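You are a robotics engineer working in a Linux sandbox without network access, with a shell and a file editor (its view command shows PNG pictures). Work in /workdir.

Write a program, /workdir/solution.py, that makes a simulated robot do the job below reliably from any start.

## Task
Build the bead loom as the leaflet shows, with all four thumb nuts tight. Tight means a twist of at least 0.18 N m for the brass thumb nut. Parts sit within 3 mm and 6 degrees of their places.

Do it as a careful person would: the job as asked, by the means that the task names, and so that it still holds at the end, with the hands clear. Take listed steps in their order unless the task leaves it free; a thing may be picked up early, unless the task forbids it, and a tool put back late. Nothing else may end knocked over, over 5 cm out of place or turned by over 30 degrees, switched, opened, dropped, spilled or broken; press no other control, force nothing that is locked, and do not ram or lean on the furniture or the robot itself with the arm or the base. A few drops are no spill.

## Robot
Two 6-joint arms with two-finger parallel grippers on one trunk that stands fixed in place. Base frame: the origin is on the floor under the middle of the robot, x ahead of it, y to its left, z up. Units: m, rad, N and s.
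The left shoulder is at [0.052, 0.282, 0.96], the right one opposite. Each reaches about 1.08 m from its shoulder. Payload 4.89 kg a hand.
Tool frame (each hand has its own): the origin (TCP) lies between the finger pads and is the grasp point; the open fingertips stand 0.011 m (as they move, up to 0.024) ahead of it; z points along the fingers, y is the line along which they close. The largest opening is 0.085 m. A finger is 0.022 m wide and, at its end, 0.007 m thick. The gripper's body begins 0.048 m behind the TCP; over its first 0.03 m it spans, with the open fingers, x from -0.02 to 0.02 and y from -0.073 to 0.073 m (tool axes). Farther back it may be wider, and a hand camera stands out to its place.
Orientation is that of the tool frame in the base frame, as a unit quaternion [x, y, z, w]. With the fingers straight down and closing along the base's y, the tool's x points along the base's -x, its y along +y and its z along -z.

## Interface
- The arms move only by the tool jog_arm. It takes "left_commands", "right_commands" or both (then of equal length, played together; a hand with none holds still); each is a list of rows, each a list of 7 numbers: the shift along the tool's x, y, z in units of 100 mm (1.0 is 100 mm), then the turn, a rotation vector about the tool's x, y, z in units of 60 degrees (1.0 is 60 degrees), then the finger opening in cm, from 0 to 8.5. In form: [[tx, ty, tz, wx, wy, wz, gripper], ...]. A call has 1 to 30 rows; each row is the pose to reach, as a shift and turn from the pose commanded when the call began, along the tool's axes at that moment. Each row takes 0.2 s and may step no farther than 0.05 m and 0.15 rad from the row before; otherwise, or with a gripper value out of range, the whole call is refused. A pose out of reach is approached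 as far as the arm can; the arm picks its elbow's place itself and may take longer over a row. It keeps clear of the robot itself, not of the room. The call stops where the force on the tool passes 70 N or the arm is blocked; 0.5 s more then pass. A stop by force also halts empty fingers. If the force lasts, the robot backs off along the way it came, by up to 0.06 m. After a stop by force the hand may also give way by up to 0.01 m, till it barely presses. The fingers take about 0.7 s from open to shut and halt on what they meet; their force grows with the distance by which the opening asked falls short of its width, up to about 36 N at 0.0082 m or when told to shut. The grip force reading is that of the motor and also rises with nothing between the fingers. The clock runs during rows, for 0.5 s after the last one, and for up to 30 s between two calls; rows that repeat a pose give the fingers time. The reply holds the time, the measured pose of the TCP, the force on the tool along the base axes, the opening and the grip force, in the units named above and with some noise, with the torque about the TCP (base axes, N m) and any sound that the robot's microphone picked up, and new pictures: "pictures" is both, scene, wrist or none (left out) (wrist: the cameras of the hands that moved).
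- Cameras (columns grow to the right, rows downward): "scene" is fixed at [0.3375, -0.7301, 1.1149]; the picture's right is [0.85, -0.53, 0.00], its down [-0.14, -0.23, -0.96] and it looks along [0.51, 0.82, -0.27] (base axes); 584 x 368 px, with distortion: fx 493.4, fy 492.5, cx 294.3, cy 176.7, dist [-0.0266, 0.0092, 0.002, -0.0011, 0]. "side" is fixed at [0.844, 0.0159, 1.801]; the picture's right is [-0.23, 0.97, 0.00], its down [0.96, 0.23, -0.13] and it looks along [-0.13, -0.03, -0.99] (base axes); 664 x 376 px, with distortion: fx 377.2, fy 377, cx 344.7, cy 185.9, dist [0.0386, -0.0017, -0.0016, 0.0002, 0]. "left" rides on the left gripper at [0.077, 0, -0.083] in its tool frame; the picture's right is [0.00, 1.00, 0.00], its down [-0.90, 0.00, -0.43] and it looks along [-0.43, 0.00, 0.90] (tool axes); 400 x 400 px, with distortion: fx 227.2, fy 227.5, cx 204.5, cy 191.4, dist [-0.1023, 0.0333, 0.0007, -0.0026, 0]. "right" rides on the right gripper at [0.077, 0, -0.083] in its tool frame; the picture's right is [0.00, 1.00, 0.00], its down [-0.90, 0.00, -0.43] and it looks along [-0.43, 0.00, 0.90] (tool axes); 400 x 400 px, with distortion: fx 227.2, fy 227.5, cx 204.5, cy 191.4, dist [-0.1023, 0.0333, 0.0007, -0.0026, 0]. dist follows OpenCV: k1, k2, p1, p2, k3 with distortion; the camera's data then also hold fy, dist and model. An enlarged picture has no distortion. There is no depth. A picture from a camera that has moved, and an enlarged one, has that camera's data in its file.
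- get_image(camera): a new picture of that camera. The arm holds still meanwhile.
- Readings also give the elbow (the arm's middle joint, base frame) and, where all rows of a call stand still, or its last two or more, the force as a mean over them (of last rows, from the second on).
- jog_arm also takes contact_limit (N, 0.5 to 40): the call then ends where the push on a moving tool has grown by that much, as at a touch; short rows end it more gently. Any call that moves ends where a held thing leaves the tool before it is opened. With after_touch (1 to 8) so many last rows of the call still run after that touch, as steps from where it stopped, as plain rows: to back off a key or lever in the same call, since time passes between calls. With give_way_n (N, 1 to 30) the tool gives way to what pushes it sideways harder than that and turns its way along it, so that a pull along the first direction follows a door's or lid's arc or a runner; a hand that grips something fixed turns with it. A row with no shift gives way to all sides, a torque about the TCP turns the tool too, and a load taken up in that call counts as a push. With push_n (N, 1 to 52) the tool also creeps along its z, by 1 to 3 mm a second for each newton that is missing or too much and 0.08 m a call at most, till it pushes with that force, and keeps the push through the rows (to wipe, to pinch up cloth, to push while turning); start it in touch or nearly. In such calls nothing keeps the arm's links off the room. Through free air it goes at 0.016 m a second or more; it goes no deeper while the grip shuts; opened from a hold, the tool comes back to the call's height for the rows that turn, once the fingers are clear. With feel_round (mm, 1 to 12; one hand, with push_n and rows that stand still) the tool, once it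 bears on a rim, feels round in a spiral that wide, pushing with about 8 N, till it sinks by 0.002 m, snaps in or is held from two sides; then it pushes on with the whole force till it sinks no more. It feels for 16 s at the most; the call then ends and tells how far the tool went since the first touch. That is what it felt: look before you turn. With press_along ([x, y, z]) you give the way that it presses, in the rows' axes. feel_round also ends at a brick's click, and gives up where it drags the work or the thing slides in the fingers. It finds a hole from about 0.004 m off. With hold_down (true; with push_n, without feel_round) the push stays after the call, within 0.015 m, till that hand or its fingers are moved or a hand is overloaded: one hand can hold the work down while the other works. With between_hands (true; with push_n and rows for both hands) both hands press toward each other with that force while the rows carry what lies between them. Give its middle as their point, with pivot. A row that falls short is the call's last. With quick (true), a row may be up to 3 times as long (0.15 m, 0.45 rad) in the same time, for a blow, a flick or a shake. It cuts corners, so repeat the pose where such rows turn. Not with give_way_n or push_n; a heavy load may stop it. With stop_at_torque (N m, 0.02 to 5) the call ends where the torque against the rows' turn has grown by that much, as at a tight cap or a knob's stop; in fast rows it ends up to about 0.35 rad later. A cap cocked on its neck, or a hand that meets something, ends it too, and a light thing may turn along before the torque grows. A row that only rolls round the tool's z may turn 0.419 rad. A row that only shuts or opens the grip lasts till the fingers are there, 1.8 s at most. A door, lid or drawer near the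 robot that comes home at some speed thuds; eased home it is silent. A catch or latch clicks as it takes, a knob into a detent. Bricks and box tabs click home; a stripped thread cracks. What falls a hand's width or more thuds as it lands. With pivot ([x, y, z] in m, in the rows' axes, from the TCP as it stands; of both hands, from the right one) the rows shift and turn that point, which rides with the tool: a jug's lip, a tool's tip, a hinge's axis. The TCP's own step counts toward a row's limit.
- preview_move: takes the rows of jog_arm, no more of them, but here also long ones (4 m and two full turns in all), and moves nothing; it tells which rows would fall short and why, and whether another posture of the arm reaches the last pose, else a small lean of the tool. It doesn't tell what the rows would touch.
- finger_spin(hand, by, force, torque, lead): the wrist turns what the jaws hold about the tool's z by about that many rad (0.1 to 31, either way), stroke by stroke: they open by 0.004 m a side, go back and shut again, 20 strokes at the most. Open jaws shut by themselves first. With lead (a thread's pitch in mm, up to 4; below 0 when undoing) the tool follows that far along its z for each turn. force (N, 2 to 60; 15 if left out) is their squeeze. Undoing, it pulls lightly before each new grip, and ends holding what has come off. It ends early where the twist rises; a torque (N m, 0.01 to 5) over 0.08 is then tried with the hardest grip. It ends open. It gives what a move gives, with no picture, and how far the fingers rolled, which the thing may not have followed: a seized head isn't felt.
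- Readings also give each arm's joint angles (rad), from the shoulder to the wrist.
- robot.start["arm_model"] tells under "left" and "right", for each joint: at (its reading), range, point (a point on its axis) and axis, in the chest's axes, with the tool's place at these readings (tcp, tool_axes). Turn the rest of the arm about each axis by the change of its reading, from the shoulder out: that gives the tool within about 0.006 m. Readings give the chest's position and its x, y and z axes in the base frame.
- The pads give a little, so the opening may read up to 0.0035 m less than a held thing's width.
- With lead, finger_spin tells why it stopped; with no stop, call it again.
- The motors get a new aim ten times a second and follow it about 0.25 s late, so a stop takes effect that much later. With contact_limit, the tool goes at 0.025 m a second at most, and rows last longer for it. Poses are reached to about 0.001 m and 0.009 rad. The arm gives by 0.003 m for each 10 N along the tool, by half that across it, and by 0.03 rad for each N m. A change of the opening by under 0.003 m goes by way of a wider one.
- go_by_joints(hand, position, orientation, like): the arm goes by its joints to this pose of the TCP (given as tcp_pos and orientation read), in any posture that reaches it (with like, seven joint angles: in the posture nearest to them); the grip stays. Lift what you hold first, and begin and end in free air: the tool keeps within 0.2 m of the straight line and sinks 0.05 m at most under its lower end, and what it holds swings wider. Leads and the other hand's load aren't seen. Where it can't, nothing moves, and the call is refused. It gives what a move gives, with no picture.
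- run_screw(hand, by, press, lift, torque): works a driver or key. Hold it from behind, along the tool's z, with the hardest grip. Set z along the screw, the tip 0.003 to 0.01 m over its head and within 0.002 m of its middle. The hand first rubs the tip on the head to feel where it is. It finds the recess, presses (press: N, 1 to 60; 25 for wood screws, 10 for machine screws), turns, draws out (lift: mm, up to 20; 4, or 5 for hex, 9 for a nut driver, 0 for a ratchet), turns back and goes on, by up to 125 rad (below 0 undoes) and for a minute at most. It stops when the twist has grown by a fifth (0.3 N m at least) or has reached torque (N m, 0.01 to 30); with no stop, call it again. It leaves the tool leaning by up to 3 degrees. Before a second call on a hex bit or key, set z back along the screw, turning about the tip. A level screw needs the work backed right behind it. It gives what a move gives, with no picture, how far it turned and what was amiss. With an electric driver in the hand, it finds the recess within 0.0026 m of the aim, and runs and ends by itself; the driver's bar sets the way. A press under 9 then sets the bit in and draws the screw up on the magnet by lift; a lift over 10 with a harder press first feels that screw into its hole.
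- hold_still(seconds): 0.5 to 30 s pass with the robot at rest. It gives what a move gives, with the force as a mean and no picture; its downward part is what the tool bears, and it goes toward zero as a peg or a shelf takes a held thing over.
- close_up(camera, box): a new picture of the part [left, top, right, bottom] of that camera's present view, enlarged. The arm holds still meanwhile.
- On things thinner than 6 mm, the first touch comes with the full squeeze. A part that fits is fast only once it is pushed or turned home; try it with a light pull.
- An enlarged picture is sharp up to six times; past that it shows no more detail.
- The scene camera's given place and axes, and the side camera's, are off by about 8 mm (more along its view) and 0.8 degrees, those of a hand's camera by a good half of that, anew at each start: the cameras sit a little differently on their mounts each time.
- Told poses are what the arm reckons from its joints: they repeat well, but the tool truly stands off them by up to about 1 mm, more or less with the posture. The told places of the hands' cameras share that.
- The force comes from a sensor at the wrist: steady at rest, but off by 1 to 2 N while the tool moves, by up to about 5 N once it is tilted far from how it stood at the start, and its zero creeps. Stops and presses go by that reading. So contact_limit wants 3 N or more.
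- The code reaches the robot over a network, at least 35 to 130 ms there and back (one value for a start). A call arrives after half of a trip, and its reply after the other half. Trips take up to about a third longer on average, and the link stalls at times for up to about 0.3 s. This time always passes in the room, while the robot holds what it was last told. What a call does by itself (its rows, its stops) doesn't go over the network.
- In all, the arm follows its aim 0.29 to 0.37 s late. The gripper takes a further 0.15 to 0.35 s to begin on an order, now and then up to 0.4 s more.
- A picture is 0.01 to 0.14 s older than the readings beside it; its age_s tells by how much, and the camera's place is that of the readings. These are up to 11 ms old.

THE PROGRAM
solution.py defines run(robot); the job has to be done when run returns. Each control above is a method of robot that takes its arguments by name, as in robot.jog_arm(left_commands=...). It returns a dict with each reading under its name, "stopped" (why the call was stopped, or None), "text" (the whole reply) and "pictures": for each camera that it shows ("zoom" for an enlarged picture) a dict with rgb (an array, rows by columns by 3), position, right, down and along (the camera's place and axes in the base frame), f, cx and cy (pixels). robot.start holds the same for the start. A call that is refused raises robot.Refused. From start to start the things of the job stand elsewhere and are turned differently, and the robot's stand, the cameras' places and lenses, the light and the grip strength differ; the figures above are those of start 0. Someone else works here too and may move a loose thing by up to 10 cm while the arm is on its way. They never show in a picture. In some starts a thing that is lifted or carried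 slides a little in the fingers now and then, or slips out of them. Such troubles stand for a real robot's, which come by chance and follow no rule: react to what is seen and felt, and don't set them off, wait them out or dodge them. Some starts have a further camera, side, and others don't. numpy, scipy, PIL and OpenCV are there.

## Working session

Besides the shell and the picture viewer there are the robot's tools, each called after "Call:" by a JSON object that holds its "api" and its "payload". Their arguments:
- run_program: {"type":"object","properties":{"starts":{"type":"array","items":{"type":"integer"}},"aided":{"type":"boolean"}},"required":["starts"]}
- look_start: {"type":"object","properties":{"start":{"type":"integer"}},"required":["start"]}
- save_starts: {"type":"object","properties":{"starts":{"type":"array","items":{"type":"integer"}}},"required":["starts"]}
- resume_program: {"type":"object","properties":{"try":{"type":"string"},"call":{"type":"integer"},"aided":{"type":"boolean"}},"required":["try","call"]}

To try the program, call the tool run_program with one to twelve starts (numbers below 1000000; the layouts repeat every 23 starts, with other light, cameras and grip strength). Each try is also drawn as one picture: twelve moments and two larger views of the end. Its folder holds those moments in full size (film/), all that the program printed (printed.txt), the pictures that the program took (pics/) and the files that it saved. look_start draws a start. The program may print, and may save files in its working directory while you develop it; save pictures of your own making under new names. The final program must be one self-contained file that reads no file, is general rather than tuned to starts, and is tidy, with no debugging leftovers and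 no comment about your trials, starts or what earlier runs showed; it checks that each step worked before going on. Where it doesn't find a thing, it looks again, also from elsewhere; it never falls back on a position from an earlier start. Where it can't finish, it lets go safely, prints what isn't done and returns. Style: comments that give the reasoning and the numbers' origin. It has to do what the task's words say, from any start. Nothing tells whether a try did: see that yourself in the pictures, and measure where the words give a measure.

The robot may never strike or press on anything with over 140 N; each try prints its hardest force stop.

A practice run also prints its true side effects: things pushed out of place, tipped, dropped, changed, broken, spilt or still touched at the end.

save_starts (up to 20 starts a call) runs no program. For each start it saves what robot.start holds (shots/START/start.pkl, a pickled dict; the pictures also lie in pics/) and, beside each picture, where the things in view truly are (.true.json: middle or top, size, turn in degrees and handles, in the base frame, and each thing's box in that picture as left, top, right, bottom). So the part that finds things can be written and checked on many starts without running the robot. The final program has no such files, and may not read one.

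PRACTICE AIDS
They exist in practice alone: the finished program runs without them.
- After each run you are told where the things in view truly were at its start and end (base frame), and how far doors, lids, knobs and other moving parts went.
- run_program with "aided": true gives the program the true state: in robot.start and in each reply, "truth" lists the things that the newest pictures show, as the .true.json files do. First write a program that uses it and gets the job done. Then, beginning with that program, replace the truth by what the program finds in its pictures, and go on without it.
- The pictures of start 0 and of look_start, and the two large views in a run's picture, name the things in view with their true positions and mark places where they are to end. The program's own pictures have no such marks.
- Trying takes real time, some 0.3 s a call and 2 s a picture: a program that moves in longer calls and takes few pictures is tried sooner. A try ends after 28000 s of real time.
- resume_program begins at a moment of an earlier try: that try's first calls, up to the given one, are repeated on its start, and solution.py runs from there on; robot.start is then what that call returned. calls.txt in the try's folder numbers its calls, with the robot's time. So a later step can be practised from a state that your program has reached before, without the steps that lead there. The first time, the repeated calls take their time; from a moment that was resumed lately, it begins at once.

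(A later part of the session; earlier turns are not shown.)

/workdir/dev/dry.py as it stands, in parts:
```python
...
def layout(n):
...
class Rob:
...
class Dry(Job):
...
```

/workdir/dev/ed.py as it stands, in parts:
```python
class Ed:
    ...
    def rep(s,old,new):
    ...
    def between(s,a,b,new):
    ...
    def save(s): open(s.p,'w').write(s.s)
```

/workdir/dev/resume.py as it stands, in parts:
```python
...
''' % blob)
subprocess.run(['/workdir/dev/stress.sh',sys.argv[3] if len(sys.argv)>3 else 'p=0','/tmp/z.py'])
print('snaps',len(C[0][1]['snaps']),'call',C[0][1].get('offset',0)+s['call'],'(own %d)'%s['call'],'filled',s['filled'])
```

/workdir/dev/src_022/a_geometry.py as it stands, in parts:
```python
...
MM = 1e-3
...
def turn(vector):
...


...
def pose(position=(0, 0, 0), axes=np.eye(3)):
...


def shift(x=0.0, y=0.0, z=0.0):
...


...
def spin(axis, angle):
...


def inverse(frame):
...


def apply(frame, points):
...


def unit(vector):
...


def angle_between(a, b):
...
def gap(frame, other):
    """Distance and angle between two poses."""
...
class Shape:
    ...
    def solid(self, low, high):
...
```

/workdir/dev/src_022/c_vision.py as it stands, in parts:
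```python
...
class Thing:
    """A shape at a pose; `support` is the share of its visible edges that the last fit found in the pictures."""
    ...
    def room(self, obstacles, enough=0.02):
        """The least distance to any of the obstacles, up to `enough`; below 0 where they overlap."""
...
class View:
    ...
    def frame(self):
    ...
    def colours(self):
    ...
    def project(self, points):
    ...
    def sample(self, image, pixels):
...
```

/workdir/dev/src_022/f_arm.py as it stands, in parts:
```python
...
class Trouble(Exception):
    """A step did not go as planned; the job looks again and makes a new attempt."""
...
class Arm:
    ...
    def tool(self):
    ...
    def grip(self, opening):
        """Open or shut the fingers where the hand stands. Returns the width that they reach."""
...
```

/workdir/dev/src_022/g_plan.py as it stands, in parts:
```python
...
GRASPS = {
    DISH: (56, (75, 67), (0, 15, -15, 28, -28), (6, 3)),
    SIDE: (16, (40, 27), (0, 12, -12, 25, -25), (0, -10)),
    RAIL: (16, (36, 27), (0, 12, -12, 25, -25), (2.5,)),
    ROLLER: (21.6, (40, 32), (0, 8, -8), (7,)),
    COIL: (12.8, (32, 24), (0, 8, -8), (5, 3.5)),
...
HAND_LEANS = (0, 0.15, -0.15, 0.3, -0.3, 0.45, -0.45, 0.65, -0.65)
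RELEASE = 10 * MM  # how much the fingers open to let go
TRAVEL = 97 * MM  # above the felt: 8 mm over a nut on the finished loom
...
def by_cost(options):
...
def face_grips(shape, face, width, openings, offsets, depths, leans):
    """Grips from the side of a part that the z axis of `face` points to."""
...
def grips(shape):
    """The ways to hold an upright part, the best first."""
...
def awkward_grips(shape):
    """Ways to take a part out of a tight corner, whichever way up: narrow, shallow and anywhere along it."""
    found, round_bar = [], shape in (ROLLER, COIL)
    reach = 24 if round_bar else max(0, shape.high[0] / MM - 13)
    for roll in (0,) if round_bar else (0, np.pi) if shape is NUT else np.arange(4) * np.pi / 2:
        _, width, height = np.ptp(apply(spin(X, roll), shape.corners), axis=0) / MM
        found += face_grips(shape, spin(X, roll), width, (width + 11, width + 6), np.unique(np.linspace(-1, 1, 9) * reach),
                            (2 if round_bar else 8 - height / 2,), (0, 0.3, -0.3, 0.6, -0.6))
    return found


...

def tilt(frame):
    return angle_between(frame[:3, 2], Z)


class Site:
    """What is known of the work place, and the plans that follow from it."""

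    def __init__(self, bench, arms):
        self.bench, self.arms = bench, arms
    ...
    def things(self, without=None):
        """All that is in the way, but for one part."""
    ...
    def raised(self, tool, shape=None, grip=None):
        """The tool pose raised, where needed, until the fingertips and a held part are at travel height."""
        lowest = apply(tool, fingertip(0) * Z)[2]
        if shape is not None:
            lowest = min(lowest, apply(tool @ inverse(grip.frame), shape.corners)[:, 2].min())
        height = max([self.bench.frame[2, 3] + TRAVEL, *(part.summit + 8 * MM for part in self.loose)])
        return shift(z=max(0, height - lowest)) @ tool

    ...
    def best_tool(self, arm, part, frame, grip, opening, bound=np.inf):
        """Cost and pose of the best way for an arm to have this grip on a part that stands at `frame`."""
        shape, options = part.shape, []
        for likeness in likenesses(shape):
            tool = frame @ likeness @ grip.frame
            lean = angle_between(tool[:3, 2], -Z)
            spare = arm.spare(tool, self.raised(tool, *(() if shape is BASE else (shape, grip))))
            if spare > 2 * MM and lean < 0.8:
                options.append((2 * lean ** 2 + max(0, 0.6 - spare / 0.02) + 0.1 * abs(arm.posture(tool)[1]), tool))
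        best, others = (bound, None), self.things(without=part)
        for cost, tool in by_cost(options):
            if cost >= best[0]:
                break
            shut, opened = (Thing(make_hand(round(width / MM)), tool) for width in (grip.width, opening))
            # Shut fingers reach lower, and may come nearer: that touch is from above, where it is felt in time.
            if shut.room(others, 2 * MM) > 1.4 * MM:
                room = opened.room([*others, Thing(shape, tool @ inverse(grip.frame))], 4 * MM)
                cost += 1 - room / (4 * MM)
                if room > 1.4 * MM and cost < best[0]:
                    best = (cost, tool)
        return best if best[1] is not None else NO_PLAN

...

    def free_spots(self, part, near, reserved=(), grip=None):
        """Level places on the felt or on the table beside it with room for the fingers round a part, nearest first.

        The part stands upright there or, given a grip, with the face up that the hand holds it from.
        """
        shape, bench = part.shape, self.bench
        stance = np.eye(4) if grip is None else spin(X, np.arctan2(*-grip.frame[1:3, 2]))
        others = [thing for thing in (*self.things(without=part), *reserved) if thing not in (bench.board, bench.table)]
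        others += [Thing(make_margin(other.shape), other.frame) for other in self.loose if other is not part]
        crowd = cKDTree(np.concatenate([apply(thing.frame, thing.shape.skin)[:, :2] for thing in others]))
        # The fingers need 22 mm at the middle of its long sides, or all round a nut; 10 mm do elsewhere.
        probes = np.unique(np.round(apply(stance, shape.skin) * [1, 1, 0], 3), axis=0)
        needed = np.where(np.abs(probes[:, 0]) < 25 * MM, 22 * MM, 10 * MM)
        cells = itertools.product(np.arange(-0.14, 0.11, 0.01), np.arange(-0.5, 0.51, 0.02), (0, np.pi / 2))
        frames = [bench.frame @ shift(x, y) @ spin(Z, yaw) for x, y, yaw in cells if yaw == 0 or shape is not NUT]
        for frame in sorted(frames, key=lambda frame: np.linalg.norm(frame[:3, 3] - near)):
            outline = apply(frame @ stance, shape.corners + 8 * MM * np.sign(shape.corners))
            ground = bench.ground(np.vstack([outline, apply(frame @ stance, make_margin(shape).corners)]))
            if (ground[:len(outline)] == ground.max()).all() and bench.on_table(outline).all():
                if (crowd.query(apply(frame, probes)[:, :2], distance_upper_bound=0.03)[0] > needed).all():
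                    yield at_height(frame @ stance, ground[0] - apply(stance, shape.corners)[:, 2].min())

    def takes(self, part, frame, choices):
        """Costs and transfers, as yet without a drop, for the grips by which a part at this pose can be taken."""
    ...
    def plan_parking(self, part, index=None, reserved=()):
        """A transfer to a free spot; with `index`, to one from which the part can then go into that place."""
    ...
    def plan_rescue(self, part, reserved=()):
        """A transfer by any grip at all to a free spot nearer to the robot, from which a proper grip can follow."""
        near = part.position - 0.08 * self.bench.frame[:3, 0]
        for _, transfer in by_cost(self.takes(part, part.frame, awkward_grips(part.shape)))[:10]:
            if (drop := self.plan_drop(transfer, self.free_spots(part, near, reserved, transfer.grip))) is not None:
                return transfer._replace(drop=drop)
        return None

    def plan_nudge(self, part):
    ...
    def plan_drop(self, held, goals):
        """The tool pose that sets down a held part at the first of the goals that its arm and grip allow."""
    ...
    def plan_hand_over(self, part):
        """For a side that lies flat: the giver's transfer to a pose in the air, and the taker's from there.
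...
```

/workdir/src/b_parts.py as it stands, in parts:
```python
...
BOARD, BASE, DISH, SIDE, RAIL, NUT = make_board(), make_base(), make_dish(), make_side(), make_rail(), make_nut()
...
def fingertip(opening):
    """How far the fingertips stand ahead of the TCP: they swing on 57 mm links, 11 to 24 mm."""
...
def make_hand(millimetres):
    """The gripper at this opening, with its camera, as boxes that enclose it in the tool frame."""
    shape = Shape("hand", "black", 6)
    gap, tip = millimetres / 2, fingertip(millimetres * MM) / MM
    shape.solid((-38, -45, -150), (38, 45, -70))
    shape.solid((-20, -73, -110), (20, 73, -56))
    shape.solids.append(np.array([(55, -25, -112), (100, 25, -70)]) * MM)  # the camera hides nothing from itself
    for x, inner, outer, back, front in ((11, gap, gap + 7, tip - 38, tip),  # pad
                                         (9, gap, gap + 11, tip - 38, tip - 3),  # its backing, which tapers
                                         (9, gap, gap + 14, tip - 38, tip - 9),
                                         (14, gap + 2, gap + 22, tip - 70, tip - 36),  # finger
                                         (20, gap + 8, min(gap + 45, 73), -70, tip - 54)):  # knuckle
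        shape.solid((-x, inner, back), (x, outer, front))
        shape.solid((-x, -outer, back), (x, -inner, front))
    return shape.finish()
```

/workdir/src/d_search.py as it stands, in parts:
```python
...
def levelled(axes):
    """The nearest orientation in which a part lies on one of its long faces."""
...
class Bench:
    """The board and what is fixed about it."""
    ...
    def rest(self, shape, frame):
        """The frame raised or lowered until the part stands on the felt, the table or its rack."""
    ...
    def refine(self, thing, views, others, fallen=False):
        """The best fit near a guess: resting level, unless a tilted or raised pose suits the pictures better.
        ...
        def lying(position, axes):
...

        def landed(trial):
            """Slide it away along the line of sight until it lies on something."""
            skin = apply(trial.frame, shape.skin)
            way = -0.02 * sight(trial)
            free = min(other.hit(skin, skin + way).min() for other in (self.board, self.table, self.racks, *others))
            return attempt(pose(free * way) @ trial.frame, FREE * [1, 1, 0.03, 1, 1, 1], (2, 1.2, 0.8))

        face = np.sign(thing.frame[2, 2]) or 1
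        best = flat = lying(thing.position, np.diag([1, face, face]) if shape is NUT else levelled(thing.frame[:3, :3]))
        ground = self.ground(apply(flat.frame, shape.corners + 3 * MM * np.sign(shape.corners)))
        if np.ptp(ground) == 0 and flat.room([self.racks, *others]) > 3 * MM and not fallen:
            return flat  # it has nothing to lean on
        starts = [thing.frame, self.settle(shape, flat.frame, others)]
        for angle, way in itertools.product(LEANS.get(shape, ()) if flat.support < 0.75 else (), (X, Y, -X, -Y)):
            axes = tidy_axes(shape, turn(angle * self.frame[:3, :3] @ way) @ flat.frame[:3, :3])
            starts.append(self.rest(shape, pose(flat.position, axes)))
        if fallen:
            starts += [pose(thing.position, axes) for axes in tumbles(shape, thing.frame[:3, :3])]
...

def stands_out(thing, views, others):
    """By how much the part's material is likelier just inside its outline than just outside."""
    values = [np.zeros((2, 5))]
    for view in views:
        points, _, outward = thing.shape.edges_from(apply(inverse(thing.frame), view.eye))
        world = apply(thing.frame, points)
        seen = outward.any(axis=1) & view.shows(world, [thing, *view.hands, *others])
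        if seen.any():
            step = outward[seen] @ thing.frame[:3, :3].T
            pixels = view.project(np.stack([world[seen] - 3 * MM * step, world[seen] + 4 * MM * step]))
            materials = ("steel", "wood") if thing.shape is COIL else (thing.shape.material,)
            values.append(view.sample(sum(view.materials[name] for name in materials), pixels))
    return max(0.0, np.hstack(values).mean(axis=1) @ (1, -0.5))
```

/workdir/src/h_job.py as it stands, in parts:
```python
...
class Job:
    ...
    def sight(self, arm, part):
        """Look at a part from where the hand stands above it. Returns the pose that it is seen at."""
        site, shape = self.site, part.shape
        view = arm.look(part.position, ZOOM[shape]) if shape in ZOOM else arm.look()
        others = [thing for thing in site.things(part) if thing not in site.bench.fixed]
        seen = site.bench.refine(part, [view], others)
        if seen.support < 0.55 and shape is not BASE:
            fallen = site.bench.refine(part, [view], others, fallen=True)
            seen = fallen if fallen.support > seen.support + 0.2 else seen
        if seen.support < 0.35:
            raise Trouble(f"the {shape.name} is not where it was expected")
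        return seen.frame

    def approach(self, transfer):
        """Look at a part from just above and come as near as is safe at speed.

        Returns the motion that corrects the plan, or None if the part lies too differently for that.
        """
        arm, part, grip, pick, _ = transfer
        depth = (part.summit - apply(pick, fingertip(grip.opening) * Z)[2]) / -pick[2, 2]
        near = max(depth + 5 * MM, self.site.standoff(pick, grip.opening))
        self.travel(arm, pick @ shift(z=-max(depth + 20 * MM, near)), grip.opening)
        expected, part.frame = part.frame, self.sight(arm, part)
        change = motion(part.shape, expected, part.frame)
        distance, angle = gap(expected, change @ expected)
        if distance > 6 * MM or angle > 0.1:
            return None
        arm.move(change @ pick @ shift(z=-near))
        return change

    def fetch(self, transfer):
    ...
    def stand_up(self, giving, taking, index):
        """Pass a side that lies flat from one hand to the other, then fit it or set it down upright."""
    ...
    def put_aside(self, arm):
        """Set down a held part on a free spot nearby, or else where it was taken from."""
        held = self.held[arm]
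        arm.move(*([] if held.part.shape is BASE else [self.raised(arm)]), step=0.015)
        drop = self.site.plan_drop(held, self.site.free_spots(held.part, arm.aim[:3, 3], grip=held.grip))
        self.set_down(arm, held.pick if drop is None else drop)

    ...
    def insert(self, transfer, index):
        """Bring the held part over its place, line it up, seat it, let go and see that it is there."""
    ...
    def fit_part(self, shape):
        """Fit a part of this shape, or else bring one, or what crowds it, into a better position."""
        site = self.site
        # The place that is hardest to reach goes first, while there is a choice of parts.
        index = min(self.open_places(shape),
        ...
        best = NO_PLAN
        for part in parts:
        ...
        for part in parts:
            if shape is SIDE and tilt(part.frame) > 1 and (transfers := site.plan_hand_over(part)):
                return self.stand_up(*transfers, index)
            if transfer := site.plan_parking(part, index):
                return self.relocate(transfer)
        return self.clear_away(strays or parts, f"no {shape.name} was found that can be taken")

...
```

```bash
cd /workdir && grep -h -A14 "> start_nut" runs/01[78]*/log.txt runs/023_start18/log.txt | grep -o "> screw.*" | awk '{print $5}' | sort -n | tr '\n' ' '; echo; grep -h "> screw" runs/023_start18/log.txt; cat > /tmp/e4.py <<'EOF'
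import sys; sys.path.insert(0,'/workdir/dev')
from ed import Ed
d=Ed('d_search.py')
d.rep('''        face = np.sign(thing.frame[2, 2]) or 1
        best = flat = lying(thing.position, np.diag([1, face, face]) if shape is NUT else levelled(thing.frame[:3, :3]))
''','''        axes = levelled(thing.frame[:3, :3])
        if shape is NUT and abs(thing.frame[2, 2]) > 0.25:  # it stays on its rim only within 15 degrees
            axes = turn(np.pi * X * (thing.frame[2, 2] < 0))
        best = flat = lying(thing.position, axes)
''')
d.rep('''def stands_out(''','''def wrong_way_round(nut, view):
    """Whether a close picture of a nut shows its other face than the one that it was fitted with.

    The outline is the same. But on the plain face, the brightness changes by at most a tenth from 5 to 10 mm
    off the axis; the wall of the boss makes a step of 0.7 or more there, if it is seen at a slant.
    """
    facing = unit(view.eye - nut.position) @ nut.frame[:3, 2]
    angles, radii = np.linspace(0, 2 * np.pi, 24, False)[:, None, None], np.arange(5, 10.1, 0.5)[:, None]
    points = (radii * (np.cos(angles) * X + np.sin(angles) * Y) + (7 if facing > 0 else -3) * Z) * MM
    light = view.sample(np.ascontiguousarray(view.colours[..., 2]), view.project(apply(nut.frame, points)))
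    step = np.median(np.abs(light[:, 2:] - light[:, :-2]).max(axis=1))
    return step > 0.25 if facing > 0.5 else step < 0.15 and -0.95 < facing < -0.5


def stands_out(''')
d.save()

Ed('b_parts.py').rep("shape.solid((-38, -45, -150), (38, 45, -70))","shape.solid((-38, -45, -200), (38, 45, -70))").save()

g=Ed('g_plan.py')
g.rep("for roll in (0,) if round_bar else (0, np.pi) if shape is NUT else np.arange(4) * np.pi / 2:","for roll in (0,) if round_bar else np.arange(4) * np.pi / 2:")
g.rep('''RELEASE = 10 * MM''','''STEEPEST = 0.95  # rad of lean; the arm's wrist then comes down to 6 cm above the TCP
RELEASE = 10 * MM''')
g.rep("if spare > 2 * MM and lean < 0.8:","if spare > 2 * MM and lean < STEEPEST:")
g.rep('''def tilt(frame):
    return angle_between(frame[:3, 2], Z)
''','''def tilt(frame):
    return angle_between(frame[:3, 2], Z)


def roll_of(grip):
    """The roll about its length that puts a part with the face up that a grip holds it from."""
    return np.arctan2(*-grip.frame[1:3, 2])
''')
g.rep('''        lowest = apply(tool, fingertip(0) * Z)[2]
''','''        lowest = min(tool[2, 3] + np.min(make_hand(width).solids * tool[2, :3], axis=1).sum(axis=1).min() for width in (0, 50))
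''').rep("until the fingertips and a held part are at travel height","until the hand and a held part are at travel height")
g.between('    def free_spots(self, part, near, reserved=(), grip=None):','        others = [thing for thing in (*self.things(without=part)','''    def free_spots(self, part, near, reserved=(), roll=0.0):
        """Level places on the felt or on the table beside it with room for the fingers round a part, nearest first."""
        shape, bench, stance = part.shape, self.bench, spin(X, roll)
''')
g.rep('''        cells = itertools.product(np.arange(-0.14, 0.11, 0.01), np.arange(-0.5, 0.51, 0.02), (0, np.pi / 2))
        frames = [bench.frame @ shift(x, y) @ spin(Z, yaw) for x, y, yaw in cells if yaw == 0 or shape is not NUT]
''','''        turns = [spin(Z, k * np.pi / 2) for k in range(4 if abs(np.sin(roll)) > 0.1 else 1 if shape is NUT else 2)]
        cells = itertools.product(np.arange(-0.14, 0.11, 0.01), np.arange(-0.5, 0.51, 0.02), turns)
        frames = [bench.frame @ shift(x, y) @ yaw for x, y, yaw in cells]
''')
g.rep('''            if (drop := self.plan_drop(transfer, self.free_spots(part, near, reserved, transfer.grip))) is not None:
                return transfer._replace(drop=drop)
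        return None
''','''            if (drop := self.plan_drop(transfer, self.free_spots(part, near, reserved, roll_of(transfer.grip)))) is not None:
                return transfer._replace(drop=drop)
        return None

    def plan_turning(self, part):
        """A transfer that rolls a part which has fallen the wrong way up toward upright.

        A nut goes from its back on to its rim, the hand leaning first one way and then the other; the fingertips
        reach past its axis to get hold of the low wheel. Anything else is let go just above the ground, tilted
        so far that it tips over.
        """
        nut = part.shape is NUT
        choices = face_grips(NUT, spin(X, np.pi), *GRASPS[NUT][:2], (-4.4,), (5,), (0.92,)) if nut else awkward_grips(part.shape)
        for _, transfer in by_cost(self.takes(part, part.frame, choices))[:10]:
            spots = self.free_spots(part, part.position, roll=np.pi / 2 if nut else abs(roll_of(transfer.grip)) - 0.8)
            if nut:
                spots = (spot for spot in spots if any(self.takes(part, spot, grips(NUT))))
            if (drop := self.plan_drop(transfer, (shift(z=(1 if nut else 10) * MM) @ spot for spot in spots))) is not None:
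                return transfer._replace(drop=drop)
        return None
''')
g.save()

e=Ed('h_job.py')
e.rep("self.site.free_spots(held.part, arm.aim[:3, 3], grip=held.grip))","self.site.free_spots(held.part, arm.aim[:3, 3], roll=roll_of(held.grip)))")
e.rep('''        if seen.support < 0.35:
            raise Trouble(f"the {shape.name} is not where it was expected")
''','''        if shape is NUT and seen.support > 0.35 and wrong_way_round(seen, view):
            seen = site.bench.refine(Thing(NUT, seen.frame @ shift(z=4 * MM) @ spin(X, np.pi)), [view], others)
        if seen.support < 0.35:
            raise Trouble(f"the {shape.name} is not where it was expected")
''')
e.rep('''        distance, angle = gap(expected, change @ expected)
        if distance > 6 * MM or angle > 0.1:
            return None
''','''        distance, angle = gap(expected, change @ expected)
        if part.shape is NUT and angle < 0.4 and min(abs(np.sin(tilt(frame))) for frame in (expected, part.frame)) > 0.1:
            change, angle = pose(part.position - expected[:3, 3]), 0  # its lean is hard to see, and matters little
        if distance > 6 * MM or angle > 0.1 or abs(tilt(expected) - tilt(part.frame)) > 0.4:
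            return None
''')
e.rep('''            if shape is SIDE and tilt(part.frame) > 1 and (transfers := site.plan_hand_over(part)):
                return self.stand_up(*transfers, index)
            if transfer := site.plan_parking(part, index):
                return self.relocate(transfer)
''','''            overturned = tilt(part.frame) > {SIDE: 2.4, NUT: 2}.get(shape, 1)
            if shape is SIDE and tilt(part.frame) > 1 and (transfers := site.plan_hand_over(part)):
                return self.stand_up(*transfers, index)
            if transfer := site.plan_turning(part) if overturned else site.plan_parking(part, index):
                return self.relocate(transfer)
''')
e.save()
EOF
python3 /tmp/e4.py; cat > dev/t6.py <<'EOF'
# planning of turns
from dry import *
for n in (0,2,10,13):
    st,b,P=layout(n); r=Rob(); r.start=st; j=Dry(r); j.log=[]
    j.site=site=Site(Bench(b.frame),j.arms); site.base=[p for p in P if p.shape is BASE][0]; site.loose=[p for p in P if p.shape is not BASE]
    while len(site.filled)<8: j.step()
    rng=np.random.default_rng(n)
    for shape,roll in ((RAIL,np.pi/2),(NUT,np.pi),(NUT,np.pi),(NUT,np.pi),(NUT,np.pi/2),(NUT,np.pi/2)):
        if shape is NUT:
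            while len(site.filled)<11: j.step()
        part=[p for p in site.loose if p.shape is shape][0]; keep=part.frame; filled=site.filled; loose=list(site.loose); tight=set(j.tight)
        while True:
            part.frame=site.bench.rest(shape,b.frame@shift(rng.uniform(-0.15,0.1),rng.uniform(-0.4,0.4))@spin(Z,rng.uniform(0,6.3))@spin(X,roll))
            if part.room([t for t in site.things(part) if t is not site.bench.board and t is not site.bench.table])>3*MM and part.room([site.bench.board])>-MM: break
        site.loose=[p for p in site.loose if p is part or p.shape is not shape]
        j.log=[]; t0=time.time()
        def relocate(t):
            Dry.relocate(j,t)
            if t.part.shape is not NUT: t.part.frame=pose(t.part.position,levelled(t.part.frame[:3,:3]))
            t.part.frame=site.bench.rest(t.part.shape,t.part.frame); j.log[-1]+=' tilt %.0f'%np.degrees(tilt(t.part.frame))
        j.relocate=relocate; j.nudge=lambda t:(j.log.append('NUDGE'),setattr(t.part,'frame',t.drop@inverse(t.pick)@t.part.frame))
        try:
            for _ in range(6):
                if site.filled==filled: j.step()
        except Trouble as e: j.log.append(str(e))
        print(n,shape.name,'%.0f'%np.degrees(roll),'%.0fs'%(time.time()-t0),' | '.join(j.log),flush=True)
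        part.frame,site.filled,site.loose,j.tight=keep,filled,loose,tight
        del j.relocate
EOF
timeout 550 python3 dev/t6.py
```

```text
0.0027 0.0054 0.0054 0.0055 0.0056 0.0058 0.0058 0.0058 0.0059 0.0059 0.0059 0.0059 0.0061 0.0061 0.0061 0.0061 0.0062 0.0062 0.0062 0.0062 0.0062 0.0062 0.0063 0.0064 0.0064 0.0064 0.0064 0.0065 0.0065 0.0065 0.0066 0.0066 0.0066 0.0066 
  > screw right 9 0.0055
  > screw left 10 0.0058
  > screw right 11 0.0063
  > screw left 12 0.0027
0 rail 90 1s L rail(-128,266) lean0.80 sp273/166 PARK(0,220) tilt 0 | L rail(0,220) sp156/99
```

```bash
cd /workdir; ls; ls dev; wc -l src/*; cat dev/t6.py; ps aux | grep python | head
```

```text
__pycache__
dev
pics
runs
shots
solution.py
src
start0
brief.sh
build.sh
cases.py
colours.pkl
colours.py
common.py
d1.txt
d2.txt
dry.py
ed.py
ev.py
ev1.py
ev10.py
ev11.py
ev2.py
ev3.py
ev4.py
ev5.py
ev6.py
ev7.py
ev8.py
ev9.py
h_job_draft.py
layouts.py
layouts.txt
layouts2.py
lib0.py
lib1.py
mosaic.py
nutcases.py
ov.py
relerr.py
replay.py
resume.py
scenes.png
sides.png
snap.py
src_018
src_022
stress.sh
t1.py
t10.py
t11.py
t12.py
t13.py
t14.py
t15.py
t16.py
t17.py
t18.py
t19.py
t2.py
t20.py
t21.py
t22.py
t23.py
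t24.py
t25.py
t3.py
t4.py
t5.py
t6.py
t7.py
t8.py
t9.py
tile.py
v.png
v2.png
x_dev.py
x_proto.py
x_proto2.py
x_proto3.py
x_survey.py
x_test1.py
y_stress.py
   189 src/a_geometry.py
   209 src/b_parts.py
   286 src/c_vision.py
   308 src/d_search.py
   177 src/f_arm.py
   345 src/g_plan.py
   539 src/h_job.py
  2053 total
# planning of turns
from dry import *
for n in (0,2,10,13):
    st,b,P=layout(n); r=Rob(); r.start=st; j=Dry(r); j.log=[]
    j.site=site=Site(Bench(b.frame),j.arms); site.base=[p for p in P if p.shape is BASE][0]; site.loose=[p for p in P if p.shape is not BASE]
    while len(site.filled)<8: j.step()
    rng=np.random.default_rng(n)
    for shape,roll in ((RAIL,np.pi/2),(NUT,np.pi),(NUT,np.pi),(NUT,np.pi),(NUT,np.pi/2),(NUT,np.pi/2)):
        if shape is NUT:
            while len(site.filled)<11: j.step()
        part=[p for p in site.loose if p.shape is shape][0]; keep=part.frame; filled=site.filled; loose=list(site.loose); tight=set(j.tight)
        while True:
            part.frame=site.bench.rest(shape,b.frame@shift(rng.uniform(-0.15,0.1),rng.uniform(-0.4,0.4))@spin(Z,rng.uniform(0,6.3))@spin(X,roll))
            if part.room([t for t in site.things(part) if t is not site.bench.board and t is not site.bench.table])>3*MM and part.room([site.bench.board])>-MM: break
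        site.loose=[p for p in site.loose if p is part or p.shape is not shape]
        j.log=[]; t0=time.time()
        def relocate(t):
            Dry.relocate(j,t)
            if t.part.shape is not NUT: t.part.frame=pose(t.part.position,levelled(t.part.frame[:3,:3]))
            t.part.frame=site.bench.rest(t.part.shape,t.part.frame); j.log[-1]+=' tilt %.0f'%np.degrees(tilt(t.part.frame))
        j.relocate=relocate; j.nudge=lambda t:(j.log.append('NUDGE'),setattr(t.part,'frame',t.drop@inverse(t.pick)@t.part.frame))
        try:
            for _ in range(6):
                if site.filled==filled: j.step()
        except Trouble as e: j.log.append(str(e))
        print(n,shape.name,'%.0f'%np.degrees(roll),'%.0fs'%(time.time()-t0),' | '.join(j.log),flush=True)
        part.frame,site.filled,site.loose,j.tight=keep,filled,loose,tight
        del j.relocate
agent     7980  0.0  0.0   4320  2620 ?        S    03:01   0:00 grep python
```

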